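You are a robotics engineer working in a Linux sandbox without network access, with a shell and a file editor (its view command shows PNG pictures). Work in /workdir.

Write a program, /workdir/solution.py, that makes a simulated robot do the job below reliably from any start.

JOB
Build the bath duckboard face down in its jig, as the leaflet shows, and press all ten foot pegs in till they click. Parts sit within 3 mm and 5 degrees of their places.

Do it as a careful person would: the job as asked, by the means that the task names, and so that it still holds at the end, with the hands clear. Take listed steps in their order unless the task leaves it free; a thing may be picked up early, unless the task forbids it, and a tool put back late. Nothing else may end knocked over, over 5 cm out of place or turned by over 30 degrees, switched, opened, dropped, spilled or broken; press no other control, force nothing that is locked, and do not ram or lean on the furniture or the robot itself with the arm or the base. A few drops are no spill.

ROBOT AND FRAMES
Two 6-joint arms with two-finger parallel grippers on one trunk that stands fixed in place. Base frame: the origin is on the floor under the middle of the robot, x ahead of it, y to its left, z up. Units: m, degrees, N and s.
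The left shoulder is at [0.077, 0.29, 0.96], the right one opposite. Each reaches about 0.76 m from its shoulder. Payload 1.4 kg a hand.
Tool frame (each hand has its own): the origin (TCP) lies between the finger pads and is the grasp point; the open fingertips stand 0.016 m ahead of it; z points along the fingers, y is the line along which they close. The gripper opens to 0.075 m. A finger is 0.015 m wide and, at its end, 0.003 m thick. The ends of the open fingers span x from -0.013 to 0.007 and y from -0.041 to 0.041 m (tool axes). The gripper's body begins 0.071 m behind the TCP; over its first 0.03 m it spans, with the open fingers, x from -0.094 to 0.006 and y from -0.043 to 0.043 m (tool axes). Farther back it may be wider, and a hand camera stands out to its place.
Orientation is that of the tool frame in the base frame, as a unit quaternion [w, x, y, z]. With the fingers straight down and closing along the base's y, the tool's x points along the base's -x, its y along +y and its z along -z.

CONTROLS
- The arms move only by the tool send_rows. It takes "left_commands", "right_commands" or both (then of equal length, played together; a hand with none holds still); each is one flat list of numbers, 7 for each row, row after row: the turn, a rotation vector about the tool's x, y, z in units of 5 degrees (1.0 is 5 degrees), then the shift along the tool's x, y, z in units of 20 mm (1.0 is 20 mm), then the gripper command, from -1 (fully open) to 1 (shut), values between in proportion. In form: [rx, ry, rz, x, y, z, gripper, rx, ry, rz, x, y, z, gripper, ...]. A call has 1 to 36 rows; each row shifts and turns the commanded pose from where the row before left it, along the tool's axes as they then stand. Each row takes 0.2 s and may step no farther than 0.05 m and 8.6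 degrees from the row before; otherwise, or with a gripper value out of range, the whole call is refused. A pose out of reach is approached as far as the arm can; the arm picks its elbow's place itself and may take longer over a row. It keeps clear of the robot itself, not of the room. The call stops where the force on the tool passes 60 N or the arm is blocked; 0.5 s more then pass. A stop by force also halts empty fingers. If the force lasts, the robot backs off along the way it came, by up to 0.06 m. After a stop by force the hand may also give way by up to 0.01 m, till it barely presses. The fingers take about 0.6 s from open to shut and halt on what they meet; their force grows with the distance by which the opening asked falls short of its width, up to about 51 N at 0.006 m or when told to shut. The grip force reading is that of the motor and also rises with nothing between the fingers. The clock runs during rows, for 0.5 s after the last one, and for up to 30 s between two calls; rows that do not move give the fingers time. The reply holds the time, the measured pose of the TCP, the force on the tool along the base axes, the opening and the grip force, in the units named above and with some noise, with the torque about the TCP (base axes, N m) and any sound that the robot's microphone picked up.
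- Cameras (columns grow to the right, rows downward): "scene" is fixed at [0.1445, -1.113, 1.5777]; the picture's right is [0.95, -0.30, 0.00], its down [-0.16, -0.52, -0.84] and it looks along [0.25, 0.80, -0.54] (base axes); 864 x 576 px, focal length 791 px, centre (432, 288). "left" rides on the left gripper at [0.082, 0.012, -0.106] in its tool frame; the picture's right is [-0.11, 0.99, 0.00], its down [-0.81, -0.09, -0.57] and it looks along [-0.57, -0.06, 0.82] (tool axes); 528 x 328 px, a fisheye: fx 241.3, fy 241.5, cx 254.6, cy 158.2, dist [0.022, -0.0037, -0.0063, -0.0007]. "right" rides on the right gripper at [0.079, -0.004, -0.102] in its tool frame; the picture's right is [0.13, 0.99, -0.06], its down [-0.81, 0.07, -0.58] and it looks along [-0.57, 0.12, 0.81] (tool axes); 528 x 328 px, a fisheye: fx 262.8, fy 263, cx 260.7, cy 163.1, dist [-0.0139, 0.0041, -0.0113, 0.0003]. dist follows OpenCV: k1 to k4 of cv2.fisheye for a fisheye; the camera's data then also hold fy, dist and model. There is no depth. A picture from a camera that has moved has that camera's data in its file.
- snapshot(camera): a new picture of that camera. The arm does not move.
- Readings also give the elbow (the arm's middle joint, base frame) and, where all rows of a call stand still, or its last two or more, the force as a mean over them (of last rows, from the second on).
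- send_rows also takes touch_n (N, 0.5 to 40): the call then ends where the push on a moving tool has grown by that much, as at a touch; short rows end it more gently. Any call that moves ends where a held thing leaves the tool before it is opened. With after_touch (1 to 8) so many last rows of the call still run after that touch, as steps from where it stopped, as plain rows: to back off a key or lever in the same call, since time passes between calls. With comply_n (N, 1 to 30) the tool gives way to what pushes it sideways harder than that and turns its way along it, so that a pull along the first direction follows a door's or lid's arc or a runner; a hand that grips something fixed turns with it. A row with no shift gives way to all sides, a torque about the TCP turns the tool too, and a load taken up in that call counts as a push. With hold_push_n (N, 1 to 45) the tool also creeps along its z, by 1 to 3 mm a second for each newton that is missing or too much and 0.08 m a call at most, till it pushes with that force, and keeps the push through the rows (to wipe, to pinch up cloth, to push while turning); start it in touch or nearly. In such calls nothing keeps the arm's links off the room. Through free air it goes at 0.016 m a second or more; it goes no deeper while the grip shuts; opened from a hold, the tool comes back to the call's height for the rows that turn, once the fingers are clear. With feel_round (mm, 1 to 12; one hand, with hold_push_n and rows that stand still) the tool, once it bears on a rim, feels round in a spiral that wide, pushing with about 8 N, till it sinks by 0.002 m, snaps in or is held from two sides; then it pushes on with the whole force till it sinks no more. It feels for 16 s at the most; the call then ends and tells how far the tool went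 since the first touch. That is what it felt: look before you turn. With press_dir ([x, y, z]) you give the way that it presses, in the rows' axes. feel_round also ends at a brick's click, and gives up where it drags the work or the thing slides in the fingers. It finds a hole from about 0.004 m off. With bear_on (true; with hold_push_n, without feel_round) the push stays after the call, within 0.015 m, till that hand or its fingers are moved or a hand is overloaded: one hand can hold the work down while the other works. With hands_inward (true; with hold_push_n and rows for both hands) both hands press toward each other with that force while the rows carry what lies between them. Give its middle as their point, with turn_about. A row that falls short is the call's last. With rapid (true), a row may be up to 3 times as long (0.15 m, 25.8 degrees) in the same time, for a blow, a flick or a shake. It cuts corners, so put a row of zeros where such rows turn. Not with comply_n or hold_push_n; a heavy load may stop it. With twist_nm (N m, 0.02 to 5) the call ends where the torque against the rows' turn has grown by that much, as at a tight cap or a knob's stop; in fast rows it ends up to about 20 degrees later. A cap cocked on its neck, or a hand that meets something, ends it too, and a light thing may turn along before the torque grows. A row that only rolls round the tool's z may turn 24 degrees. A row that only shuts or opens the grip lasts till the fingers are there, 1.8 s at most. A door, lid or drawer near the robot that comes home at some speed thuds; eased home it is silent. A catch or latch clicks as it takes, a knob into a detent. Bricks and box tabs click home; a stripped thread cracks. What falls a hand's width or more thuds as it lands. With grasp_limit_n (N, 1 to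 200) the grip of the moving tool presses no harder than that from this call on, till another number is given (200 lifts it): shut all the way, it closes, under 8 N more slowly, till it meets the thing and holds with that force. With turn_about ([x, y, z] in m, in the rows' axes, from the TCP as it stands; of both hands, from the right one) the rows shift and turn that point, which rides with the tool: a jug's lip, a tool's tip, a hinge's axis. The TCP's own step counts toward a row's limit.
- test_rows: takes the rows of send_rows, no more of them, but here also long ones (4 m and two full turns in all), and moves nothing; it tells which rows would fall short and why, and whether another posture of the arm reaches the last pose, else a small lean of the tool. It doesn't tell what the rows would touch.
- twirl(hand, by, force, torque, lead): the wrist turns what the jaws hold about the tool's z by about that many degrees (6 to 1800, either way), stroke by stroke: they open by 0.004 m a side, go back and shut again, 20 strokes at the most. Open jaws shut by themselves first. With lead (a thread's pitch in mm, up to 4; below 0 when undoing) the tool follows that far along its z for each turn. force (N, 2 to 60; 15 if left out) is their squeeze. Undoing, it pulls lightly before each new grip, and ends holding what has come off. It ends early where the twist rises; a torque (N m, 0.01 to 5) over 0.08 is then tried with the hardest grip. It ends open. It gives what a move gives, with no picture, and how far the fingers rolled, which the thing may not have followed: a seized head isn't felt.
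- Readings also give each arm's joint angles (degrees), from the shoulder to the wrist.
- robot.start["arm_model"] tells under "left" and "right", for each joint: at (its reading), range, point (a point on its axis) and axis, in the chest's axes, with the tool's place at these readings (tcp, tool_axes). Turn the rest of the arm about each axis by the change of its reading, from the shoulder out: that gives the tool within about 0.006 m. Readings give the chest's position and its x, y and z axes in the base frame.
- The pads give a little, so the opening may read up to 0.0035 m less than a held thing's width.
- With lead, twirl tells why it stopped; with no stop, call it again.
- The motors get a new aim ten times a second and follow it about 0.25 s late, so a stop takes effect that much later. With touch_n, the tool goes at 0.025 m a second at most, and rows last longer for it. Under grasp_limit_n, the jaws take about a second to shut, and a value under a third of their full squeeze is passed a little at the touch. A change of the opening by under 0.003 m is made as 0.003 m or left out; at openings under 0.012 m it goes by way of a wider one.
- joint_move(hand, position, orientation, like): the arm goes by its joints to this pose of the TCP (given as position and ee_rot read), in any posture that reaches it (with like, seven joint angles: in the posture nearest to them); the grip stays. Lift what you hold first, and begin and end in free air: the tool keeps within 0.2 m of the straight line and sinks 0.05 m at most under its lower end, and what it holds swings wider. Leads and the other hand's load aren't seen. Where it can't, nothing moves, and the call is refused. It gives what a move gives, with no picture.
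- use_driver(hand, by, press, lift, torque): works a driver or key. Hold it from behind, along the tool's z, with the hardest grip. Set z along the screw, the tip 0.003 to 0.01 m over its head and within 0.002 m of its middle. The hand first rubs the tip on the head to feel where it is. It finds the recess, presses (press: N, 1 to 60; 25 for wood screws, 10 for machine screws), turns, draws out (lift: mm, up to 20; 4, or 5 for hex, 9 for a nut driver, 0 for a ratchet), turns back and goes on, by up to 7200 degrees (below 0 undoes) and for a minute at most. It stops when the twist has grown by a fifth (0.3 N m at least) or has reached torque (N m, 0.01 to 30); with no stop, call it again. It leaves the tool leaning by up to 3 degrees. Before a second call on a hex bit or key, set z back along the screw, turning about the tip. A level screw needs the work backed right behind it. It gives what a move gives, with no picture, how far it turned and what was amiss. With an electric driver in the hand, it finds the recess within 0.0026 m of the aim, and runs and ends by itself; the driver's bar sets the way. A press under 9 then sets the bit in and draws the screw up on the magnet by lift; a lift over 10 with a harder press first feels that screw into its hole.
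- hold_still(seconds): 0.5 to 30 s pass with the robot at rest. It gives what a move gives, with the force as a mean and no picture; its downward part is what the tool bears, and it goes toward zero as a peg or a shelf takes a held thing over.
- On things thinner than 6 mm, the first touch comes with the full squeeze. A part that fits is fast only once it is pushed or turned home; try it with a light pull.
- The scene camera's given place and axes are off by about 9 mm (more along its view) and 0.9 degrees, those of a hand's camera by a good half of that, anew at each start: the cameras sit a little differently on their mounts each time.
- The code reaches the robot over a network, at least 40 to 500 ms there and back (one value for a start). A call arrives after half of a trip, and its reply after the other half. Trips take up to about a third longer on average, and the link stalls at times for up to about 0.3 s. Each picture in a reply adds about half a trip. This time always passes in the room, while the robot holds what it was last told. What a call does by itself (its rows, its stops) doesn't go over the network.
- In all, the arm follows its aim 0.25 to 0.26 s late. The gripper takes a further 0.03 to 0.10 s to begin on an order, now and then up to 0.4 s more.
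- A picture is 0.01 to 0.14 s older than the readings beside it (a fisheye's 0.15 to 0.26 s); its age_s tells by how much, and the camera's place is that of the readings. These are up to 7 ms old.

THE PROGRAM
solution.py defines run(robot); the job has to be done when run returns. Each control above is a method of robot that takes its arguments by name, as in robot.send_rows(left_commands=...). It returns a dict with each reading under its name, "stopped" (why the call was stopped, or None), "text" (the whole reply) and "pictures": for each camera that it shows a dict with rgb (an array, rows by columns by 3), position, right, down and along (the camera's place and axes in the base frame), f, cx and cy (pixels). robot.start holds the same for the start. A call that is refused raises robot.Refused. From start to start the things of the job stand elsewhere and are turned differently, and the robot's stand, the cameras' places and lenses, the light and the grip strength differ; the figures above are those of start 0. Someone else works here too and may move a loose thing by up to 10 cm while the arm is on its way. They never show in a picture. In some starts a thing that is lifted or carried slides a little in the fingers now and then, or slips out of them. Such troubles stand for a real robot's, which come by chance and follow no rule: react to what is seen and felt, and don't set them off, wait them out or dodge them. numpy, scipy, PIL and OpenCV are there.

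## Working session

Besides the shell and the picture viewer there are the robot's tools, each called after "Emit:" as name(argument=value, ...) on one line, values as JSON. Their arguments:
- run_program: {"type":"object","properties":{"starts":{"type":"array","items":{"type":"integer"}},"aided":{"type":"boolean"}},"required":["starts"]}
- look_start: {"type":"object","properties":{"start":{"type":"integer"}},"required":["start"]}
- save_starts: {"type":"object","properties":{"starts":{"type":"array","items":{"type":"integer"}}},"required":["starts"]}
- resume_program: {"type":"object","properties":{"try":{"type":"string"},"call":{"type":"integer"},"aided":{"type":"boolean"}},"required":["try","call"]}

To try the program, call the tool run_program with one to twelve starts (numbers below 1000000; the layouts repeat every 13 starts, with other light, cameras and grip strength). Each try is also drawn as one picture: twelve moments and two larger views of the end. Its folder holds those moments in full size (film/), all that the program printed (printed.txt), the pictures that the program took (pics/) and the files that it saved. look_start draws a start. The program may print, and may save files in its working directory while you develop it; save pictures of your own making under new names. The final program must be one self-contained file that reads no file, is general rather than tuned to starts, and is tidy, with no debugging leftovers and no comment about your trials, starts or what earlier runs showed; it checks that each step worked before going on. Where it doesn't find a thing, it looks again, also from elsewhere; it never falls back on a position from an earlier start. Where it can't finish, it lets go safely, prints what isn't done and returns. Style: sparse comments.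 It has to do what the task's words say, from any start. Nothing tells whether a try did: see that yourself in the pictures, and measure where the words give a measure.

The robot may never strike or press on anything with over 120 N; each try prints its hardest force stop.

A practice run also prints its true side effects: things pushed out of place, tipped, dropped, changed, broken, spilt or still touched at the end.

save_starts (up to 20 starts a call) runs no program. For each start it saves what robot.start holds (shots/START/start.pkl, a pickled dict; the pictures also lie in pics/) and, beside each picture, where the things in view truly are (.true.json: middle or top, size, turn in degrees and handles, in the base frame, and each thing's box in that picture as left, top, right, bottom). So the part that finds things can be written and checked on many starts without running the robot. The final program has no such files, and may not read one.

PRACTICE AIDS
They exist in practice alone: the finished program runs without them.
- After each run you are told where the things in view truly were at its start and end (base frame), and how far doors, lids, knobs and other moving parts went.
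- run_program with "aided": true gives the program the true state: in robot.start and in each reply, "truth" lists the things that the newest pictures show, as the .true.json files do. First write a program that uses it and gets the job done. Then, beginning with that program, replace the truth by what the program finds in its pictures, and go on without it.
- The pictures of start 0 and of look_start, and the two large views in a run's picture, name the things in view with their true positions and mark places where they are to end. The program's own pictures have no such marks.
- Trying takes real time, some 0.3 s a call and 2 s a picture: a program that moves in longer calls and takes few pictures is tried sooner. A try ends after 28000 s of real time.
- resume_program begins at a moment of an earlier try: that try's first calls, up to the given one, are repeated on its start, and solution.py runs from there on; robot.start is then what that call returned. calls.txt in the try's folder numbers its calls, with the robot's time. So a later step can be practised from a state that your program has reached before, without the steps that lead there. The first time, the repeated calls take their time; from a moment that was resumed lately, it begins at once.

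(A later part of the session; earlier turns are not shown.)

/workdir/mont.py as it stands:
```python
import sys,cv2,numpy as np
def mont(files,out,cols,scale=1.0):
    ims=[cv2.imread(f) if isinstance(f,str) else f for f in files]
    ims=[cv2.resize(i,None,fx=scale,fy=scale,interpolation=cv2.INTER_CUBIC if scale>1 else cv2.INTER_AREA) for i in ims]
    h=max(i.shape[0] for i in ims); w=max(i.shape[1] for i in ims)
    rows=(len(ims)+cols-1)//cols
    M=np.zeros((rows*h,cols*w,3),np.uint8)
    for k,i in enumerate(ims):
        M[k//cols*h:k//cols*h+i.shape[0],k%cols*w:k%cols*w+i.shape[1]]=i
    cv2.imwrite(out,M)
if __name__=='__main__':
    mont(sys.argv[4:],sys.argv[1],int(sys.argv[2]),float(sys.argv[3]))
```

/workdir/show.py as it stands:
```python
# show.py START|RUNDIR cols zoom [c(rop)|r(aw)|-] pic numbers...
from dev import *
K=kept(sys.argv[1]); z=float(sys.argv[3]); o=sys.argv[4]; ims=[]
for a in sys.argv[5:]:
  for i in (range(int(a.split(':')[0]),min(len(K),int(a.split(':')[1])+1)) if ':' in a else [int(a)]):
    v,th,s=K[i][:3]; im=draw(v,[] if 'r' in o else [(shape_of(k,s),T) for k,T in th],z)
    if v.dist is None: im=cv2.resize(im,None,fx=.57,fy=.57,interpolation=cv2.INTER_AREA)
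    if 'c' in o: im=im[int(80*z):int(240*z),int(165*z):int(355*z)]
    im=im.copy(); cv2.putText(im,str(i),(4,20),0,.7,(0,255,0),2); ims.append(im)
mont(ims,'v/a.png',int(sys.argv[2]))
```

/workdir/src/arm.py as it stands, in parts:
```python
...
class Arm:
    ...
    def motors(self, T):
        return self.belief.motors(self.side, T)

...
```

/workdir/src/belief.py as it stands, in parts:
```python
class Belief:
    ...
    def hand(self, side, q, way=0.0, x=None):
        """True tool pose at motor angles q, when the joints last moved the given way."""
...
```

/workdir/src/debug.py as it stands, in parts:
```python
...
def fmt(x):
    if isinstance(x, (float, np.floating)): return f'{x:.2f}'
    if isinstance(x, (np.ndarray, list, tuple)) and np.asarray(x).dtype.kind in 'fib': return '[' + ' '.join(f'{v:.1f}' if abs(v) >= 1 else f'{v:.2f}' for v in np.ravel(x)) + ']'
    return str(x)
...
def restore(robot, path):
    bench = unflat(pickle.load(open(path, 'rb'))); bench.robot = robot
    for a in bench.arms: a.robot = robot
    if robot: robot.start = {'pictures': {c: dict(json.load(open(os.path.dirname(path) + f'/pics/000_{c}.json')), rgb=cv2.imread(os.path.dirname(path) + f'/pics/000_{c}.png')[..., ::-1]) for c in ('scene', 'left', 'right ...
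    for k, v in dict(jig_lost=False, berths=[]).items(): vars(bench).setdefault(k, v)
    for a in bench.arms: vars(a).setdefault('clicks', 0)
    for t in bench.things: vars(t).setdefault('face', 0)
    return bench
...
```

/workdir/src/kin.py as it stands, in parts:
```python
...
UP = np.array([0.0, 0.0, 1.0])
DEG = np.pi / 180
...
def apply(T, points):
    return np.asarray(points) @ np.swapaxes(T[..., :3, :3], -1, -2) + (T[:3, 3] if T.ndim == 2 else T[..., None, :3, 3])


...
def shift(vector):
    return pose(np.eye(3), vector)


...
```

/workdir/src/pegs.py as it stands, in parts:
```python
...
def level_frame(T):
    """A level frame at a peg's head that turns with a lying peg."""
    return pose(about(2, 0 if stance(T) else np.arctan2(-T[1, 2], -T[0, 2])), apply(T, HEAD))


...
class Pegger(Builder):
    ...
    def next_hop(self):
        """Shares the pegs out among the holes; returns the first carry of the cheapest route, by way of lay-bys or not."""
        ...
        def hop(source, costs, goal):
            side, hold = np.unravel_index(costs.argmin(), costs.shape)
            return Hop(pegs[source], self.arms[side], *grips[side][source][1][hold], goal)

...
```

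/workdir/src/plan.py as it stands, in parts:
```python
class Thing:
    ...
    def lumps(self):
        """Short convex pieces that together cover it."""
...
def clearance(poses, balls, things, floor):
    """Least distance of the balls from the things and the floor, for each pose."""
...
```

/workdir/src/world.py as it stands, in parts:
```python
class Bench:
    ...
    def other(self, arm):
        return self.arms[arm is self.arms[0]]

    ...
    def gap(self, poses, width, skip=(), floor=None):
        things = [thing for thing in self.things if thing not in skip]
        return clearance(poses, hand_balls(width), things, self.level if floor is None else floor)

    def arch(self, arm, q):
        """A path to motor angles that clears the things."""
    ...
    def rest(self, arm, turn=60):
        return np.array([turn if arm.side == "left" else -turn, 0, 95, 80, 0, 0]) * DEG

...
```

Emit:
run_program(starts=[145,146,147,148,149,150,151,153])

```text
start 145: the program ran to its end; ended at 1657 s after 497 calls; force stops 0; side effects: none; picture: runs/047_start145/film.png
truly, at the start (base frame, m): duckboard jig middle [0.552, -0.106, 0.76], turned -98.0 degrees; cypress slat middle [0.556, 0.065, 0.752], turned 166.0 degrees; cypress slat middle [0.572, 0.126, 0.752], turned 164.0 degrees; cypress slat middle [0.6, 0.182, 0.752], turned -15.0 degrees; cypress slat middle [0.618, 0.235, 0.752], turned 167.0 degrees; cypress slat middle [0.623, 0.284, 0.752], turned 166.0 degrees; notched batten middle [0.409, -0.242, 0.754], turned -118.0 degrees; notched batten middle [0.464, -0.326, 0.754], turned 76.0 degrees; foot peg middle [0.362, -0.361, 0.764], turned 61.0 degrees; foot peg middle [0.351, -0.404, 0.764], turned -104.0 degrees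; foot peg middle [0.32, -0.444, 0.764], turned 119.0 degrees; foot peg middle [0.405, -0.371, 0.764], turned 71.0 degrees; foot peg middle [0.394, -0.415, 0.764], turned -19.0 degrees; foot peg middle [0.383, -0.459, 0.764], turned 108.0 degrees; foot peg middle [0.435, -0.513, 0.753], turned -73.0 degrees; foot peg middle [0.41, -0.543, 0.746], turned -137.0 degrees
truly, at the end (base frame, m): duckboard jig middle [0.551, -0.106, 0.76], turned -98.0 degrees; cypress slat middle [0.631, -0.117, 0.761], turned -98.0 degrees; cypress slat middle [0.471, -0.094, 0.761], turned 82.0 degrees; cypress slat middle [0.591, -0.111, 0.761], turned -98.0 degrees; cypress slat middle [0.551, -0.105, 0.761], turned 82.0 degrees; cypress slat middle [0.511, -0.1, 0.761], turned 82.0 degrees; notched batten middle [0.559, -0.043, 0.773], turned -98.0 degrees; notched batten middle [0.542, -0.167, 0.773], turned 82.0 degrees; foot peg middle [0.502, -0.162, 0.776], turned 88.0 degrees; foot peg middle [0.52, -0.038, 0.776], turned -50.0 degrees; foot peg middle [0.462, -0.156, 0.776], turned 167.0 degrees; foot peg middle [0.48, -0.033, 0.776], turned 127.0 degrees; foot peg middle [0.542, -0.167, 0.776], turned 21.0 degrees; foot peg middle [0.582, -0.173, 0.776], turned 139.0 degrees; foot peg middle [0.56, -0.043, 0.776], turned 108.0 degrees; foot peg middle [0.622, -0.179, 0.776], turned -152.0 degrees
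The duckboard is built, and all ten pegs have clicked.

start 146: the program ran to its end; ended at 1397 s after 417 calls; force stops 0; side effects: none; picture: runs/047_start146/film.png
truly, at the start (base frame, m): duckboard jig middle [0.531, 0.046, 0.76], turned -89.0 degrees; cypress slat middle [0.541, 0.241, 0.752], turned 178.0 degrees; cypress slat middle [0.541, 0.295, 0.752], turned 175.0 degrees; cypress slat middle [0.554, 0.354, 0.752], turned 175.0 degrees; cypress slat middle [0.543, 0.417, 0.752], turned -7.0 degrees; cypress slat middle [0.551, 0.47, 0.752], turned 172.0 degrees; notched batten middle [0.514, -0.129, 0.754], turned 93.0 degrees; notched batten middle [0.483, -0.18, 0.754], turned -89.0 degrees; foot peg middle [0.398, -0.23, 0.764], turned 77.0 degrees; foot peg middle [0.394, -0.277, 0.764], turned -137.0 degrees; foot peg middle [0.391, -0.323, 0.764], turned -61.0 degrees; foot peg middle [0.444, -0.234, 0.764], turned -13.0 degrees; foot peg middle [0.44, -0.28, 0.764], turned -65.0 degrees; foot peg middle [0.436, -0.327, 0.764], turned -20.0 degrees; foot peg middle [0.585, -0.232, 0.753], turned 87.0 degrees; foot peg middle [0.505, -0.367, 0.753], turned -154.0 degrees
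truly, at the end (base frame, m): duckboard jig middle [0.531, 0.045, 0.76], turned -89.0 degrees; cypress slat middle [0.447, 0.044, 0.761], turned 91.0 degrees; cypress slat middle [0.489, 0.045, 0.761], turned 91.0 degrees; cypress slat middle [0.531, 0.046, 0.761], turned 91.0 degrees; cypress slat middle [0.573, 0.046, 0.761], turned -89.0 degrees; cypress slat middle [0.614, 0.047, 0.761], turned 91.0 degrees; notched batten middle [0.532, -0.019, 0.773], turned 91.0 degrees; notched batten middle [0.53, 0.11, 0.773], turned -89.0 degrees; foot peg middle [0.615, -0.018, 0.778], turned 97.0 degrees; foot peg middle [0.448, -0.02, 0.776], turned -107.0 degrees; foot peg middle [0.532, -0.019, 0.776], turned -24.0 degrees; foot peg middle [0.488, 0.109, 0.776], turned 20.0 degrees; foot peg middle [0.49, -0.02, 0.776], turned -42.0 degrees; foot peg middle [0.446, 0.109, 0.777], turned 33.0 degrees; foot peg middle [0.572, 0.111, 0.776], turned 169.0 degrees; foot peg middle [0.613, 0.112, 0.776], turned -170.0 degrees
The duckboard is built, and all ten pegs have clicked.

start 147: the program ran to its end; ended at 1474 s after 487 calls; force stops 0; side effects: none; picture: runs/047_start147/film.png
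truly, at the start (base frame, m): duckboard jig middle [0.484, 0.167, 0.763], turned -84.0 degrees; cypress slat middle [0.459, 0.333, 0.755], turned 179.0 degrees; cypress slat middle [0.472, 0.397, 0.755], turned 10.0 degrees; cypress slat middle [0.449, 0.446, 0.755], turned -172.0 degrees; cypress slat middle [0.441, 0.502, 0.755], turned -178.0 degrees; cypress slat middle [0.404, 0.556, 0.755], turned 3.0 degrees; notched batten middle [0.498, 0.001, 0.757], turned 96.0 degrees; notched batten middle [0.516, -0.045, 0.757], turned 97.0 degrees; foot peg middle [0.44, -0.121, 0.767], turned 165.0 degrees; foot peg middle [0.446, -0.164, 0.767], turned -111.0 degrees; foot peg middle [0.459, -0.227, 0.767], turned 173.0 degrees; foot peg middle [0.469, -0.085, 0.756], turned 48.0 degrees; foot peg middle [0.489, -0.158, 0.767], turned 158.0 degrees; foot peg middle [0.495, -0.201, 0.767], turned 79.0 degrees; foot peg middle [0.652, -0.082, 0.756], turned 167.0 degrees; foot peg middle [0.652, -0.132, 0.756], turned 97.0 degrees
truly, at the end (base frame, m): duckboard jig middle [0.482, 0.167, 0.763], turned -84.0 degrees; cypress slat middle [0.482, 0.167, 0.764], turned 96.0 degrees; cypress slat middle [0.56, 0.175, 0.764], turned -84.0 degrees; cypress slat middle [0.521, 0.171, 0.764], turned 96.0 degrees; cypress slat middle [0.443, 0.163, 0.764], turned 96.0 degrees; cypress slat middle [0.404, 0.158, 0.764], turned -84.0 degrees; notched batten middle [0.488, 0.106, 0.775], turned 96.0 degrees; notched batten middle [0.475, 0.227, 0.775], turned 96.0 degrees; foot peg middle [0.437, 0.223, 0.778], turned -165.0 degrees; foot peg middle [0.397, 0.219, 0.78], turned -69.0 degrees; foot peg middle [0.41, 0.098, 0.778], turned 151.0 degrees; foot peg middle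 [0.475, 0.227, 0.778], turned 179.0 degrees; foot peg middle [0.489, 0.106, 0.779], turned -177.0 degrees; foot peg middle [0.45, 0.102, 0.779], turned 108.0 degrees; foot peg middle [0.567, 0.115, 0.778], turned -152.0 degrees; foot peg middle [0.554, 0.236, 0.779], turned 180.0 degrees
The duckboard is built, and all ten pegs have clicked.

start 148: the program ran to its end; ended at 2723 s after 783 calls; force stops 0; side effects: pyjama top on the floor; pyjama top was pushed out of place; duckboard board was pushed out of place; picture: runs/047_start148/film.png
truly, at the start (base frame, m): duckboard jig middle [0.504, 0.227, 0.757], turned -66.0 degrees; cypress slat middle [0.444, 0.397, 0.749], turned -171.0 degrees; cypress slat middle [0.423, 0.451, 0.749], turned -166.0 degrees; cypress slat middle [0.416, 0.497, 0.749], turned 16.0 degrees; cypress slat middle [0.389, 0.568, 0.749], turned -165.0 degrees; cypress slat middle [0.395, 0.618, 0.749], turned -164.0 degrees; notched batten middle [0.324, 0.06, 0.744], turned -174.0 degrees; notched batten middle [0.531, -0.008, 0.751], turned 102.0 degrees; foot peg middle [0.44, -0.076, 0.762], turned -32.0 degrees; foot peg middle [0.452, -0.127, 0.761], turned -54.0 degrees; foot peg middle [0.459, -0.158, 0.761], turned -19.0 degrees; foot peg middle [0.498, -0.052, 0.762], turned 39.0 degrees; foot peg middle [0.509, -0.095, 0.762], turned -16.0 degrees; foot peg middle [0.525, -0.158, 0.761], turned 144.0 degrees; foot peg middle [0.646, -0.032, 0.751], turned -106.0 degrees; foot peg middle [0.651, -0.105, 0.751], turned 157.0 degrees
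truly, at the end (base frame, m): duckboard jig middle [0.482, 0.507, 0.757], turned -67.0 degrees; cypress slat middle [0.518, 0.521, 0.759], turned 112.0 degrees; cypress slat middle [0.554, 0.537, 0.759], turned 113.0 degrees; cypress slat middle [0.409, 0.476, 0.759], turned -67.0 degrees; cypress slat middle [0.445, 0.491, 0.759], turned 112.0 degrees; cypress slat middle [0.482, 0.506, 0.759], turned 112.0 degrees; notched batten middle [0.505, 0.45, 0.77], turned -67.0 degrees; notched batten middle [0.458, 0.563, 0.77], turned 113.0 degrees; foot peg middle [0.541, 0.465, 0.773], turned -44.0 degrees; foot peg middle [0.495, 0.578, 0.773], turned -7.0 degrees; foot peg middle [0.469, 0.435, 0.774], turned 4.0 degrees; foot peg middle [0.578, 0.48, 0.773], turned 67.0 degrees; foot peg middle [0.531, 0.593, 0.773], turned 59.0 degrees; foot peg middle [0.432, 0.419, 0.773], turned 171.0 degrees; foot peg middle [0.422, 0.548, 0.774], turned -53.0 degrees; foot peg middle [0.458, 0.563, 0.773], turned -134.0 degrees
Not in place: 1 peg(s)

start 149: the program ran to its end; ended at 1693 s after 534 calls; force stops 0; side effects: none; picture: runs/047_start149/film.png
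truly, at the start (base frame, m): duckboard jig middle [0.512, 0.114, 0.753], turned -84.0 degrees; cypress slat middle [0.495, 0.279, 0.745], turned -180.0 degrees; cypress slat middle [0.517, 0.338, 0.745], turned 178.0 degrees; cypress slat middle [0.489, 0.402, 0.745], turned -180.0 degrees; cypress slat middle [0.498, 0.449, 0.745], turned 180.0 degrees; cypress slat middle [0.491, 0.502, 0.745], turned -178.0 degrees; notched batten middle [0.518, -0.056, 0.747], turned 92.0 degrees; notched batten middle [0.529, -0.097, 0.747], turned -85.0 degrees; foot peg middle [0.431, -0.163, 0.757], turned 97.0 degrees; foot peg middle [0.433, -0.207, 0.757], turned -81.0 degrees; foot peg middle [0.435, -0.251, 0.757], turned -88.0 degrees; foot peg middle [0.474, -0.162, 0.757], turned -51.0 degrees; foot peg middle [0.476, -0.205, 0.757], turned 176.0 degrees; foot peg middle [0.478, -0.249, 0.757], turned -88.0 degrees; foot peg middle [0.652, -0.142, 0.746], turned 171.0 degrees; foot peg middle [0.548, -0.33, 0.739], turned -29.0 degrees
truly, at the end (base frame, m): duckboard jig middle [0.511, 0.114, 0.753], turned -84.0 degrees; cypress slat middle [0.472, 0.109, 0.754], turned 96.0 degrees; cypress slat middle [0.55, 0.118, 0.754], turned 96.0 degrees; cypress slat middle [0.511, 0.113, 0.754], turned 96.0 degrees; cypress slat middle [0.589, 0.122, 0.754], turned 96.0 degrees; cypress slat middle [0.433, 0.105, 0.754], turned 96.0 degrees; notched batten middle [0.517, 0.053, 0.765], turned 96.0 degrees; notched batten middle [0.504, 0.174, 0.765], turned -84.0 degrees; foot peg middle [0.465, 0.17, 0.768], turned 131.0 degrees; foot peg middle [0.517, 0.053, 0.768], turned -54.0 degrees; foot peg middle [0.478, 0.049, 0.769], turned -54.0 degrees; foot peg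 middle [0.426, 0.165, 0.769], turned -19.0 degrees; foot peg middle [0.556, 0.058, 0.769], turned -160.0 degrees; foot peg middle [0.439, 0.044, 0.769], turned -56.0 degrees; foot peg middle [0.504, 0.174, 0.769], turned -139.0 degrees; foot peg middle [0.543, 0.178, 0.768], turned -27.0 degrees
The duckboard is built, and all ten pegs have clicked.

start 150: the program ran to its end; ended at 2713 s after 824 calls; force stops 0; side effects: pyjama top on the floor; pyjama top was pushed out of place; duckboard board was pushed out of place; picture: runs/047_start150/film.png
truly, at the start (base frame, m): duckboard jig middle [0.534, 0.099, 0.764], turned -95.0 degrees; cypress slat middle [0.525, 0.31, 0.755], turned 6.0 degrees; cypress slat middle [0.511, 0.364, 0.755], turned -178.0 degrees; cypress slat middle [0.519, 0.418, 0.755], turned -175.0 degrees; cypress slat middle [0.506, 0.483, 0.755], turned -3.0 degrees; cypress slat middle [0.424, 0.529, 0.755], turned -2.0 degrees; notched batten middle [0.286, -0.043, 0.749], turned -54.0 degrees; notched batten middle [0.535, -0.102, 0.757], turned 96.0 degrees; foot peg middle [0.415, -0.186, 0.767], turned -77.0 degrees; foot peg middle [0.438, -0.22, 0.768], turned -88.0 degrees; foot peg middle [0.44, -0.267, 0.768], turned 126.0 degrees; foot peg middle [0.481, -0.172, 0.768], turned 11.0 degrees; foot peg middle [0.483, -0.219, 0.768], turned 98.0 degrees; foot peg middle [0.485, -0.265, 0.768], turned -119.0 degrees; foot peg middle [0.64, -0.14, 0.757], turned 122.0 degrees; foot peg middle [0.608, -0.176, 0.757], turned 176.0 degrees
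truly, at the end (base frame, m): duckboard jig middle [0.563, 0.295, 0.764], turned -95.0 degrees; cypress slat middle [0.521, 0.299, 0.765], turned -95.0 degrees; cypress slat middle [0.604, 0.291, 0.765], turned -95.0 degrees; cypress slat middle [0.48, 0.303, 0.765], turned 85.0 degrees; cypress slat middle [0.563, 0.295, 0.765], turned -95.0 degrees; cypress slat middle [0.646, 0.288, 0.765], turned 85.0 degrees; notched batten middle [0.568, 0.359, 0.777], turned 85.0 degrees; notched batten middle [0.557, 0.231, 0.777], turned 85.0 degrees; foot peg middle [0.64, 0.224, 0.78], turned -42.0 degrees; foot peg middle [0.568, 0.36, 0.78], turned -44.0 degrees; foot peg middle [0.474, 0.238, 0.78], turned 157.0 degrees; foot peg middle [0.599, 0.227, 0.78], turned 64.0 degrees; foot peg middle [0.61, 0.356, 0.78], turned 141.0 degrees; foot peg middle [0.652, 0.352, 0.78], turned -75.0 degrees; foot peg middle [0.516, 0.235, 0.781], turned 135.0 degrees; foot peg middle [0.638, 0.018, 0.757], turned -94.0 degrees
Not in place: 1 peg(s)

start 151: the program ran to its end; ended at 2166 s after 703 calls; force stops 0; side effects: none; picture: runs/047_start151/film.png
truly, at the start (base frame, m): duckboard jig middle [0.5, 0.181, 0.753], turned -85.0 degrees; cypress slat middle [0.446, 0.358, 0.745], turned -165.0 degrees; cypress slat middle [0.437, 0.414, 0.745], turned 10.0 degrees; cypress slat middle [0.434, 0.461, 0.745], turned -169.0 degrees; cypress slat middle [0.418, 0.521, 0.745], turned -168.0 degrees; cypress slat middle [0.412, 0.584, 0.745], turned -172.0 degrees; notched batten middle [0.495, -0.006, 0.747], turned 100.0 degrees; notched batten middle [0.304, 0.027, 0.739], turned 175.0 degrees; foot peg middle [0.418, -0.108, 0.758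], turned 4.0 degrees; foot peg middle [0.425, -0.152, 0.758], turned 70.0 degrees; foot peg middle [0.431, -0.196, 0.758], turned -159.0 degrees; foot peg middle [0.462, -0.101, 0.758], turned -141.0 degrees; foot peg middle [0.468, -0.146, 0.758], turned -130.0 degrees; foot peg middle [0.475, -0.19, 0.758], turned 155.0 degrees; foot peg middle [0.587, -0.05, 0.747], turned -45.0 degrees; foot peg middle [0.576, -0.272, 0.737], turned 67.0 degrees
truly, at the end (base frame, m): duckboard jig middle [0.498, 0.18, 0.753], turned -85.0 degrees; cypress slat middle [0.418, 0.173, 0.755], turned 95.0 degrees; cypress slat middle [0.538, 0.183, 0.755], turned -85.0 degrees; cypress slat middle [0.458, 0.177, 0.755], turned 95.0 degrees; cypress slat middle [0.578, 0.186, 0.755], turned -85.0 degrees; cypress slat middle [0.498, 0.18, 0.755], turned 95.0 degrees; notched batten middle [0.503, 0.118, 0.766], turned 95.0 degrees; notched batten middle [0.493, 0.242, 0.766], turned -85.0 degrees; foot peg middle [0.543, 0.121, 0.769], turned 35.0 degrees; foot peg middle [0.413, 0.235, 0.769], turned 118.0 degrees; foot peg middle [0.503, 0.118, 0.769], turned -125.0 degrees; foot peg middle [0.573, 0.248, 0.769], turned -98.0 degrees; foot peg middle [0.453, 0.238, 0.769], turned -92.0 degrees; foot peg middle [0.463, 0.115, 0.769], turned -171.0 degrees; foot peg middle [0.493, 0.241, 0.769], turned 158.0 degrees; foot peg middle [0.423, 0.111, 0.769], turned 101.0 degrees
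The duckboard is built, and all ten pegs have clicked.

start 153: the program ran to its end; ended at 523 s after 165 calls; force stops 0; side effects: none; picture: runs/047_start153/film.png
truly, at the start (base frame, m): duckboard jig middle [0.533, 0.249, 0.759], turned -67.0 degrees; cypress slat middle [0.48, 0.435, 0.751], turned -173.0 degrees; cypress slat middle [0.427, 0.476, 0.751], turned -167.0 degrees; cypress slat middle [0.484, 0.553, 0.751], turned -174.0 degrees; cypress slat middle [0.468, 0.599, 0.751], turned -173.0 degrees; cypress slat middle [0.45, 0.657, 0.751], turned -175.0 degrees; notched batten middle [0.359, 0.176, 0.748], turned -177.0 degrees; notched batten middle [0.535, 0.029, 0.753], turned 96.0 degrees; foot peg middle [0.443, -0.036, 0.764], turned 64.0 degrees; foot peg middle [0.449, -0.081, 0.764], turned -83.0 degrees; foot peg middle [0.454, -0.127, 0.764], turned -8.0 degrees; foot peg middle [0.487, -0.031, 0.764], turned -81.0 degrees; foot peg middle [0.493, -0.076, 0.764], turned 70.0 degrees; foot peg middle [0.487, -0.143, 0.764], turned 41.0 degrees; foot peg middle [0.615, -0.055, 0.752], turned 59.0 degrees; foot peg middle [0.542, -0.142, 0.752], turned 177.0 degrees
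truly, at the end (base frame, m): duckboard jig middle [0.533, 0.249, 0.759], turned -67.0 degrees; cypress slat middle [0.571, 0.265, 0.761], turned 113.0 degrees; cypress slat middle [0.608, 0.281, 0.761], turned -67.0 degrees; cypress slat middle [0.534, 0.249, 0.761], turned 113.0 degrees; cypress slat middle [0.496, 0.233, 0.761], turned 113.0 degrees; cypress slat middle [0.458, 0.218, 0.761], turned 113.0 degrees; notched batten middle [0.359, 0.176, 0.748], turned -177.0 degrees; notched batten middle [0.558, 0.191, 0.772], turned 113.0 degrees; foot peg middle [0.443, -0.036, 0.764], turned 64.0 degrees; foot peg middle [0.449, -0.081, 0.764], turned -83.0 degrees; foot peg middle [0.454, -0.127, 0.764], turned -8.0 degrees; foot peg middle [0.487, -0.031, 0.764], turned -81.0 degrees; foot peg middle [0.493, -0.076, 0.764], turned 70.0 degrees; foot peg middle [0.487, -0.143, 0.764], turned 41.0 degrees; foot peg middle [0.614, -0.055, 0.753], turned 147.0 degrees; foot peg middle [0.542, -0.142, 0.753], turned -95.0 degrees
lution.py", line 2128, in run
    try: inner(Spy(robot))
         ~~~~~^^^^^^^^^^^^
  File "solution.py", line 2049, in run
    job.lay_all("batten")
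    ~~~~~~~~~~~^^^^^^^^^^
  File "solution.py", line 1676, in lay_all
    self.move_bar(*self.next_carry(kind))
                   ~~~~~~~~~~~~~~~^^^^^^
  File "solution.py", line 1635, in next_carry
    if min(carry.cost for carry, _, _ in options) > 4:
       ~~~^^^^^^^^^^^^^^^^^^^^^^^^^^^^^^^^^^^^^^^
ValueError: min() iterable argument is empty
```

```bash
cd /workdir; python sm.py 047 148 150 | cut -c1-1800
```

```text
== 148 MOVED  | c51 s4l 0 m4 z-0.1 | c69 s3l 0 m4 z-0.3 | c87 s2l 0 m2 z-0.1 | c101 s1l 0 m2 z-0.2 | c115 s0l 0 m2 z-0.2 | c131 b1l 0 m2 z0.0 | c145 b0l 4 m2 z0.1 | c177 p66 Ul t20 l0 o32>1 w14 x1 snap24 z-1.9 | c199 p69 Ur t30 l0 o32>4 w14 x1 snap22 z-0.2 | c219 p72 Ul t25 l0 o32>0 w14 x1 snap22 z-1.5 | c239 p75 Ul t30 l0 o32>8 w14 x1 snap24 z-1.0 | c258 p78 Ur t40 l0 o32>3 w14 x1 snap24 z-0.1 | c281 p81 Ul t35 l0 o32>9 w14 MOVED  MOVED  MOVED  MOVED  MOVED  x1 snap24 z-0.4 | c319 p91 Lr t40 l-8 o32>lay-by w0 FAILED the fingers did not close on the peg 0.00 
 c340 p96 Ll t30 l0 o32>lay-by w14 | c354 p98 Ll t-35 l0 o32>7 w14 x2 snap24 z-0.0 | c378 p101 Ll t25 l0 o32>lay-by FAILED the peg is not where it was 32.60 
 c385 p103 Ll t20 l0 o32>lay-by FAILED the hand did not get to the peg 31.60 
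 c394 p105 Ll t25 l-8 o32>lay-by w14 | c408 p107 Ll t-35 l0 o32>6 w14 x1 snapNone z3.5 | c428 p111 Ul t20 l0 o32>6 w15 x0 snap22 z-0.9 | c439 p112 Ll t30 l0 o32>lay-by w14 | c452 p114 Ll t-35 l0 o32>5 w14 snap22 z5.3 | c470 p118 Ul t20 l0 o32>5 w15 x0 snap22 z-0.1 | c481 p119 Ll t15 l0 o32>lay-by FAILED the hand did not get to the peg 30.40 
 c490 p121 Lr t40 l0 o32>lay-by FAILED the peg is not where it was 32.00 
 c498 p123 Lr t40 l-8 o32>lay-by FAILED the peg is not where it was 32.00 
 c505 p125 Lr t20 l8 o20>lay-by FAILED the peg is not where it was 20.10 
 c512 p127 Ll t20 l0 o32>lay-by FAILED the hand did not get to the peg 32.30 
 c522 p129 Ll t40 l0 o32>lay-by FAILED the peg is not where it was 32.30 
 c528 p131 Ll t35 l0 o32>lay-by FAILED the peg is not where it was 32.30 
 c534 p133 Ll t25 l0 o32>lay-by FAILED the hand did not get to the peg 32.10 
 c542 p135 Ll t35 l0 o32>lay-by FAILED the peg is not where it was 32.30 
 c548 p137 Ll t15 l0 o32>lay-by FAILED the hand did not get to the peg 32.10 
 c556 p139 Ll t20 l0 o32>lay-by FAILED the hand did not get to the peg 32.10 
 c564 p141 Ll t30 l0 o32>lay-by FAILED the peg is not where it was 32.10 
 c570 p143 Ll t15 l0 o32>lay-by FAILED the hand did not get to the peg 32.10 
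 c578 p145 Ll t40 l0 o32>lay-by FAILED the peg is not where it was 32.10 
 c584 p147 Ll t30 l0 o32>lay-by FAILED the peg is not where it was 32.10 
 c590 p149 Ll t15 l0 o32>lay-by FAILED the hand did not get to the peg 32.00 
 c598 p151 Ll t25 l0 o32>lay-by FAILED the peg is not where it was 32.00 
 c604 p153 Ll t35 l0 o32>lay-by FAILED the peg is not where it was 32.00 
 c610 p155 Ll t30 l0 o32>lay-by FAILED the peg is not where it was 32.10 
 c616 p157 Ll t20 l0 o32>lay-by FAILED the hand did not get to the peg 32.00 
 c624 p159 Ll t20 l0 o32>lay-by FAILED the hand did not get to the peg 32.00 
 c632 p161 Ll t25 l0 o32>lay-by FAILED the peg is not where it was 32.00 
 c638 p163 Ll t25 l0 o32>lay-by FAILED the peg is not where it was 32.00 
 c644 p165 Ll t25 l0 o32>lay-by FAILED the peg is not where it was 32.00 
 c650 p167 Ll t20 l0 o32>lay-by FAILED the hand did not get to the peg 31.80 
 c658 p169 Ll t25 l0 o32>lay-by FAILED the peg is not where it was 31.80 
 c664 p171 Ll t25 l0 o32>lay-by FAILED the peg is not where it was 31.80 
 c670 p173 Ll t20 l0 o32>lay-by FAILED the hand did not get to the peg 31.80 
 c678 p175 Ll t40 l0 o32>lay-by FAILED the peg is not where it was 31.80 
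 c684 p177 Ll t30 l0 o32>lay-by FAILED the peg is not where it was 31.80 
 c690 p179 Ll t35 l0 o32>lay-by FAILED the peg is not where it was 31.80 
 c696 p181 Ll t15 l0 o32>lay-by FAILED the hand did not get to the peg 31.60 
 c704 p183 Ll t10 l-8 o32>lay-by FAILED the hand did not get to the peg 31.60 
 c712 p185 Ll t15 l0 o32>lay-by FAILED the hand did not get to the peg 31.50
== 150 MOVED  | c50 s0l 4 m21 z0.1 | c104 s1l 2 m2 z-0.4 | c118 s2l 0 m2 z-0.2 | c134 s3l 0 m2 z0.1 | c148 s4l 0 m2 z-0.2 | c166 b1l 0 m2 z0.3 | c183 b0r 1 m2 z0.7 | c215 p84 Ul t35 l0 o32>4 w15 x1 snap22 z-2.2 | c235 p87 Ul t40 l0 o32>5 w15 FAILED the arm does not get where it is sent 15.50 
 c253 p89 Ur t35 l0 o32>3 FAILED the peg is not where it was 32.90 MOVED  
 c267 p93 Ul t50 l0 o32>5 FAILED the peg is not where it was 32.30 
 c277 p95 Ul t40 l0 o32>5 FAILED the peg is not where it was 32.30 
 c287 p97 Ll t-30 l0 o32>3 w15 x1 snap15 z0.4 | c305 p100 Ur t50 l0 o32>0 FAILED the peg is not where it was 31.90 
 c332 p108 Ll t43 l-16 o32>0 w0 FAILED the fingers did not close on the peg 0.00 
 c345 p110 Lr t25 l0 o32>lay-by w0 FAILED the fingers did not close on the peg 0.00 
 c354 p112 Lr t20 l0 o32>lay-by FAILED the peg is not where it was 32.10 
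 c360 p114 Ll t40 l-8 o32>lay-by FAILED the peg is not where it was 32.10 
 c368 p116 Lr t40 l8 o32>lay-by FAILED the peg is not where it was 32.10 
 c376 p118 Lr t30 l0 o32>lay-by w15 | c392 p120 Ll t-35 l0 o32>9 w15 x1 snap19 z0.6 | c411 p123 Ll t44 l8 o32>lay-by w16 | c426 p125 Ll t-35 l0 o32>1 w15 x3 snap15 z1.7 | c449 p128 Ll t40 l-8 o32>lay-by FAILED the peg is not where it was 32.60 
 c457 p130 Ll t29 l16 o32>lay-by w16 | c470 p132 Ll t-35 l0 o32>2 w15 x2 snap22 z0.4 | c492 p135 Ll t38 l-16 o32>lay-by FAILED the peg is not where it was 32.50 
 c499 p137 Ll t40 l-8 o32>lay-by FAILED the peg is not where it was 31.50 
 c505 p139 Ll t45 l0 o32>lay-by FAILED the peg is not where it was 31.50 
 c511 p141 Ll t45 l0 o32>lay-by FAILED the peg is not where it was 31.50 
 c517 p143 Ll t45 l0 o32>lay-by FAILED the peg is not where it was 31.50 
 c523 p145 Ll t33 l-16 o32>lay-by FAILED the peg is not where it was 31.50 
 c529 p147 Ll t35 l-8 o20>lay-by FAILED the peg is not where it was 19.50 
 c535 p149 Ll t45 l0 o32>lay-by FAILED the peg is not where it was 31.50 
 c541 p151 Ll t45 l0 o32>lay-by FAILED the peg is not where it was 31.50 
 c547 p153 Ll t50 l0 o32>lay-by FAILED the peg is not where it was 31.50 
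 c553 p155 Ll t35 l-8 o20>lay-by FAILED the peg is not where it was 19.50 
 c559 p157 Lr t-27 l-24 o32>lay-by FAILED the hand did not get to the peg 32.20 
 c572 p159 Ll t50 l0 o32>lay-by FAILED the peg is not where it was 31.50 
 c579 p161 Ll t45 l0 o32>lay-by FAILED the peg is not where it was 31.50 
 c585 p163 Ll t45 l0 o32>lay-by FAILED the peg is not where it was 31.50 
 c591 p165 Ll t40 l-8 o32>lay-by FAILED the peg is not where it was 31.50 
 c597 p167 Ll t40 l-8 o32>lay-by FAILED the peg is not where it was 31.50 
 c603 p169 Ll t35 l-8 o20>lay-by FAILED the peg is not where it was 19.50 
 c609 p171 Ll t45 l0 o32>lay-by FAILED the peg is not where it was 31.50 
 c615 p173 Ll t45 l0 o32>lay-by FAILED the peg is not where it was 31.50 
 c621 p175 Ll t35 l-8 o20>lay-by FAILED the peg is not where it was 19.50 
 c627 p177 Ll t40 l-8 o32>lay-by FAILED the peg is not where it was 31.50 
 c633 p179 Ll t40 l-8 o32>lay-by FAILED the peg is not where it was 31.50 
 c639 p181 Ll t40 l-8 o32>lay-by FAILED the peg is not where it was 31.50 
 c645 p183 Ll t40 l-8 o32>lay-by FAILED the peg is not where it was 31.50 
 c651 p185 Ll t40 l-8 o32>lay-by FAILED the peg is not where it was 31.50 
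 c657 p187 Ll t40 l-8 o32>lay-by FAILED the peg is not where it was 31.50 
 c663 p189 Ll t40 l-8 o32>lay-by FAILED the peg is not where it was 31.50 
 c669 p191 Ll t40 l-8 o32>lay-by FAILED the peg is not where it was 31.50 
 c675 p193 Ll t45 l0 o32>lay-by FAILED the peg is not where it was 31.50 
 c702 p201 Ul t30 l0 o32>5 w15 x3 snap19 z-1.0 | c727 p204 Ul t25 l0 o32>6 w15 x1 snap22 z-0.2 | c745 p207 Ul t20 l0 o32>0 w15 x2 snap22 z-1.5 | c786 p214 Ul t20 l0 o32>7 w15 x1 snap15 z-1.0
```

```bash
cd /workdir && grep -nE "found|plain|plan|FAILED|MOVED|block|RIVAL" runs/047_start153/notes.txt | tail -32 | cut -c1-110; tail -22 runs/047_start153/notes.txt | head -8 | cut -c1-130
```

```text
1:c0 t0 p-1 MOVED
22:c51 t194 p18 found batten [535.5 32.5 759.2] 6.29 0 1.00
23:c51 t194 p18 found slat [478.4 438.1 758.1] 7.39 0 1.00
24:c51 t194 p18 found slat [481.8 556.2 758.0] 5.78 0 1.00
25:c51 t194 p18 found slat [424.3 479.0 758.2] 12.84 0 1.00
26:c51 t194 p18 found slat [446.9 659.7 758.0] 4.68 0 1.00
27:c51 t194 p18 found slat [465.8 602.4 758.0] 6.98 0 1.00
28:c51 t194 p18 block 0.98 57 [514.9 -72.0 772.3] 7.74
29:c51 t194 p18 plan slat 4 left 1.10 0 tilt -10.00 along 0.01 roll 0.00 face 0
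51:c69 t244 p25 plan slat 3 left 0.26 0 tilt 10.00 along -0.01 roll 0.00 face 0
69:c83 t284 p30 plan slat 2 left 0.15 0 tilt 5.00 along -0.01 roll 0.00 face 0
88:c97 t321 p35 plan slat 1 left 0.17 0 tilt 10.00 along -0.00 roll 0.00 face 0
107:c111 t358 p40 plan slat 0 left 0.37 0 tilt 15.00 along -0.01 roll 0.00 face 0
133:c127 t402 p46 plan batten 1 left 0.51 0 tilt 20.00 along -0.01 roll 0.00 face 0
152:c146 t451 p53 plain batten 1 0.33 [715.5 273.9 768.5] -82.83
154:c147 t451 p54 plain batten 1 0.37 [733.9 195.0 776.1] -84.51
156:c150 t466 p55 plain batten 1 0.69 [361.6 174.4 767.0] 93.10
158:c153 t477 p56 plain batten 1 1.00 [357.3 177.7 761.3] 92.95
160:c155 t486 p57 plain batten 1 0.27 [705.1 343.3 765.4] -82.95
162:c157 t492 p58 plain batten 1 0.33 [844.1 736.1 766.2] 96.10
165:c159 t497 p59 plain batten 1 0.09 [466.7 723.3 765.9] 173.13
168:c163 t516 p60 found slat [579.0 223.3 761.2] 21.62 0 1.00
169:c163 t516 p60 found batten [506.7 319.3 761.0] 22.29 0 1.00
c163 t516 p59   slack right 0.59 107 [-0.02 -0.13 0.02 0.36 -0.63 -0.24] 0.22
c163 t516 p60 found slat [579.0 223.3 761.2] 21.62 0 1.00
c163 t516 p60 found batten [506.7 319.3 761.0] 22.29 0 1.00
c165 t523 p60   jig right 0.60 75 [-0.12 -0.11 -0.17 0.94 -0.83 0.32] 1.98
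c165 t523 p60   slack right 0.63 79 [-0.13 -0.09 -0.17 0.95 -0.85 0.46] 0.52
c165 t523 p61   refit batten 0.00 0 [0.00 0.00 0.00 0.00 0.00 0.00]
c165 t523 p61 Traceback (most recent call last):
  File "solution.py", line 2128, in run
```

```bash
cd /workdir && awk '$1>="c281" && $1<="c300" && length($1)==4' runs/047_start148/notes.txt | cut -c1-150 | head -36; echo; awk '$1>="c235" && $1<="c253" && length($1)==4' runs/047_start150/notes.txt | cut -c1-200; sed -n '240,252p' runs/047_start150/calls.txt
```

```text
c281 t854 p81 CHECKPOINT peg5
c281 t854 p81 routes [4.4 12.6 11.8 12.7 11.4]
c281 t854 p81 HOP U [504.6 -97.8 778.1] left tilt 35.00 lean 0.00 open 32.00 9
c285 t878 p81   jig left 0.00 0 [0.00 0.00 0.00 0.00 0.00 0.00] 0.00
c285 t878 p81   slack left 0.00 0 [0.00 0.00 0.00 0.00 0.00 0.00] 0.00
c285 t878 p82   refit peg 1.00 23 [0.14 -0.57 0.00 0.76 1.3 -2.5]
c287 t884 p82 at grasp [0.03 0.49 -0.11 1.2 0.12 -1.2] dz 0.32
c288 t886 p82 closed 13.90
c288 t886 p82 hold [2.9 0.00 17.0] 34.56
c289 t889 p82 put 0.00 tilt 34.56 lean 0.00 q [1.1 35.3 105.2 2.1 0.85 4.1]
c290 t896 p82 ASTRAY left [1.1 29.8 101.5 11.4 0.85 4.1] [-6.5 5.1 1.8 5.6 -18.4 -5.3] [0.05 -0.27 0.81 -0.37 0.04 0.14]
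c293 t901 p82   jig left 0.02 1 [-0.15 0.06 -0.04 -0.22 -0.99 -0.50] 0.45
c293 t901 p82   slack left 0.11 6 [0.07 0.04 2.3 -13.7 3.1 1.1] 7.27
c293 t901 p83   refit peg 0.79 30 [-0.36 1.5 0.00 -0.81 -0.06 0.31]
c293 t901 p83   refit batten 0.03 1 [-0.00 -0.00 -0.01 -0.00 -0.13 0.03]
c293 t901 p83 MOVED
c295 t907 p83   jig scene 0.12 25 [0.00 -0.02 0.01 -0.34 -0.13 0.08] 0.29
c295 t907 p83   slack scene 0.14 24 [-0.00 -0.01 -0.13 -2.3 3.5 0.32] 0.53
c295 t907 p84 MOVED
c296 t907 p84   jig scene 0.12 24 [0.01 -0.01 0.01 -0.18 -0.10 0.02] 0.08
c296 t907 p84   slack scene 0.17 29 [0.00 0.02 0.96 -7.4 9.0 1.7] 4.80
c296 t907 p85 MOVED
c299 t920 p85   jig left 0.10 18 [-0.19 -0.01 0.02 0.49 -1.6 -0.15] 0.91
c299 t920 p85   slack left 0.11 20 [-0.05 0.02 0.23 0.19 -2.2 -0.06] 0.15
c299 t920 p86 MOVED

c235 t634 p87 CHECKPOINT peg1
c235 t634 p87 routes [4.5 4.5 4.2 4.2 4.3 10.9 11.8 10.4 10.4]
c235 t634 p87 HOP U [474.2 -169.6 784.2] left tilt 40.00 lean 0.00 open 32.00 5
c237 t647 p87   jig left 0.00 0 [0.00 0.00 0.00 0.00 0.00 0.00] 0.00
c237 t647 p87   slack left 0.00 0 [0.00 0.00 0.00 0.00 0.00 0.00] 0.00
c237 t647 p88   refit peg 1.00 23 [-1.1 -0.18 -0.00 -2.8 -1.8 -2.1]
c239 t652 p88 at grasp [-0.19 -0.30 0.02 -3.0 -1.5 -1.8] dz 3.32
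c240 t654 p88 closed 15.10
c240 t654 p88 hold [6.7 0.00 16.5] 40.17
c241 t656 p88 put 0.00 tilt 40.17 lean 0.00 q [-15.2 47.8 82.4 5.4 1.4 -1.2]
c242 t662 p88 ASTRAY left [-15.2 43.3 78.3 14.0 1.4 -1.2] [-9.1 4.8 1.8 6.4 -18.2 -3.4] [0.05 -0.81 2.0 -0.96 -0.07 0.01]
c244 t667 p88 ASTRAY left [-15.2 43.3 78.3 14.0 1.4 -1.2] [-8.9 4.4 2.5 5.7 -18.5 -4.6] [0.00 0.00 0.00 0.00 0.00 0.00]
c244 t667 p88 FAILED the arm does not get where it is sent 15.50
c245 t670 p88 put 19.26 tilt -23.24 lean -25.00 q [-27.4 50.3 96.3 45.6 -26.4 -19.4]
c248 t678 p88 laid [-0.85 0.20 6.0] [289.1 80.1 757.2] [-0.91 -0.15 -0.40]
c253 t687 p88   jig left 0.31 8 [-0.34 0.03 -0.18 -0.74 -2.6 1.5] 3.51
c253 t687 p88   slack left 0.38 9 [-0.05 0.03 0.58 -2.0 -4.8 0.32] 0.84
c253 t687 p89   refit block 0.38 11 [-0.03 -0.04 -1.4 -2.0 4.4 -0.20]
c253 t687 p89 found peg L [290.4 75.0 750.8] [-0.95 0.26 -0.19] 0.93 56
c253 t687 p89 routes [4.5 4.2 4.2 4.3 10.9 11.8 10.4 10.6 8.4]
c253 t687 p89 HOP U [476.5 -216.3 784.2] right tilt 35.00 lean 0.00 open 32.00 3
240 654.3 s send_rows
241 656.4 s send_rows
242 662.3 s send_rows
243 663.1 s joint_move
244 667.3 s send_rows
245 669.9 s send_rows
246 670.7 s joint_move
247 675.9 s send_rows
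248 678.0 s send_rows
249 679.4 s send_rows
250 680.6 s send_rows
251 682.5 s send_rows
252 687.3 s send_rows
```

```bash
cd /workdir && cat > t65.py <<'E'
from dev import *
for run,ck,pi,goal,ang,hp in (('047_start148','peg5',82,[1.1,29.8,101.5,11.4,0.85,4.1],34.56,[2.9,0,17]),('047_start150','peg1',88,[-15.2,43.3,78.3,14.0,1.4,-1.2],40.17,[6.7,0,16.5])):
    job=restore(None,f'runs/{run}/{ck}.pkl'); hop=job.next_hop(); arm=hop.arm; peg=hop.peg
    G=level_frame(peg.T)@hop.grasp; arm.hold=inv(G)@peg.T; arm.held=peg; arm.width=0.014
    o=job.other(arm); o.q=job.rest(o)
    arm.goal=arm.q=arm.motors(shift(0.036*UP)@G); print('start',arm.q/DEG, 'grasp',arm.motors(G)/DEG)
    path=job.arch(arm,np.array(goal)*DEG)
    load=np.concatenate(Thing("load", peg.shape, arm.hold).lumps())
    for q in path:
        T=job.belief.hand(arm.side,q); print(fmt(q/DEG),fmt((apply(T@arm.hold,job.tip)-[0,0,job.level])*1000),fmt(1000*np.array([job.gap(T,0.014,[peg]),clearance(T,np.c_[load,0*load[:,0]],[t for t in job.things if t is not peg],job.level)])))
E
python t65.py; python show.py 047_start150 3 1.2 r 87 88 89 >/dev/null && echo ok
```

```text
c0 t0 p-1 routes [4.4 12.6 11.8 12.7 11.4]
start [-43.0177  57.2922  58.9258  25.6712   2.7293   0.4938] grasp [-43.0548  60.1812  61.8443  19.868    2.7502   0.4631]
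[-42.7 56.9 59.2 25.6 2.7 0.52] [506.2 -96.2 42.6] [41.7 18.5]
[-41.9 56.0 60.0 25.3 2.7 0.58] [511.4 -89.7 47.6] [46.6 23.4]
[-40.6 54.6 61.2 24.9 2.6 0.69] [519.2 -78.6 53.8] [50.0 29.6]
[-38.8 53.0 63.0 24.3 2.5 0.84] [529.1 -62.8 60.9] [50.0 36.7]
[-36.6 51.0 65.2 23.6 2.5 1.0] [540.1 -42.5 68.4] [50.0 44.2]
[-33.9 48.8 67.7 22.7 2.3 1.2] [551.4 -18.0 75.8] [50.0 51.9]
[-31.0 46.5 70.5 21.8 2.2 1.5] [562.1 10.2 82.6] [50.0 65.0]
[-27.8 44.1 73.6 20.7 2.1 1.7] [571.2 41.4 88.3] [50.0 85.2]
[-24.4 41.8 76.9 19.7 1.9 2.0] [578.1 74.6 92.4] [50.0 88.5]
[-21.0 39.5 80.2 18.5 1.8 2.3] [582.3 108.8 94.8] [50.0 76.7]
[-17.5 37.5 83.5 17.4 1.6 2.6] [583.6 142.9 95.3] [50.0 62.3]
[-14.1 35.6 86.8 16.3 1.5 2.9] [582.1 175.7 94.1] [50.0 50.4]
[-10.9 34.0 89.9 15.3 1.4 3.1] [578.3 206.4 91.4] [50.0 46.6]
[-8.0 32.7 92.7 14.3 1.2 3.4] [572.6 234.1 87.7] [50.0 49.9]
[-5.4 31.6 95.3 13.5 1.1 3.6] [565.8 258.0 83.5] [50.0 60.7]
[-3.1 30.7 97.4 12.8 1.0 3.8] [558.8 277.9 79.0] [50.0 49.5]
[-1.3 30.1 99.2 12.2 0.95 3.9] [552.2 293.5 74.7] [50.0 39.6]
[0.02 29.8 100.5 11.7 0.90 4.0] [546.8 304.6 70.7] [50.0 35.1]
[0.83 29.7 101.2 11.5 0.86 4.1] [543.0 311.3 67.5] [50.0 31.8]
[1.1 29.8 101.5 11.4 0.85 4.1] [541.4 313.5 65.5] [50.0 29.8]
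c0 t0 p-1 routes [4.5 4.5 4.2 4.2 4.3 10.9 11.8 10.4 10.4]
start [-49.7244  59.7264  53.9544  21.6765   0.6425  -1.2285] grasp [-49.7897  62.4897  56.985   15.8865   0.6839  -1.2792]
[-49.3 59.2 54.2 21.6 0.65 -1.2] [477.4 -167.1 44.2] [43.5 18.5]
[-48.2 58.0 55.0 21.3 0.68 -1.2] [486.5 -159.2 51.8] [50.0 26.2]
[-46.4 56.5 56.3 20.9 0.71 -1.2] [500.4 -145.4 61.2] [50.0 35.9]
[-44.0 54.6 58.0 20.4 0.77 -1.2] [517.8 -125.7 71.5] [50.0 51.4]
[-41.1 52.5 60.0 19.8 0.83 -1.2] [536.9 -100.4 81.5] [50.0 73.2]
[-37.8 50.4 62.4 19.0 0.90 -1.2] [556.2 -70.3 90.0] [50.0 80.8]
[-34.3 48.4 64.9 18.2 0.98 -1.2] [574.0 -36.5 96.0] [50.0 73.0]
[-30.7 46.7 67.4 17.4 1.1 -1.2] [589.2 -0.70 98.8] [50.0 54.6]
[-27.1 45.3 69.9 16.7 1.1 -1.2] [600.9 35.2 98.4] [50.0 50.0]
[-23.8 44.3 72.2 15.9 1.2 -1.2] [609.1 69.3 95.3] [50.0 54.5]
[-20.9 43.6 74.3 15.3 1.3 -1.2] [614.0 99.8 90.4] [50.0 66.3]
[-18.5 43.2 76.0 14.7 1.3 -1.2] [616.2 125.1 84.7] [50.0 50.6]
[-16.7 43.0 77.2 14.3 1.4 -1.2] [616.7 144.0 78.8] [50.0 41.1]
[-15.6 43.1 78.0 14.1 1.4 -1.2] [616.3 155.7 73.7] [50.0 36.0]
[-15.2 43.3 78.3 14.0 1.4 -1.2] [615.7 159.8 70.3] [50.0 32.6]
ok
```

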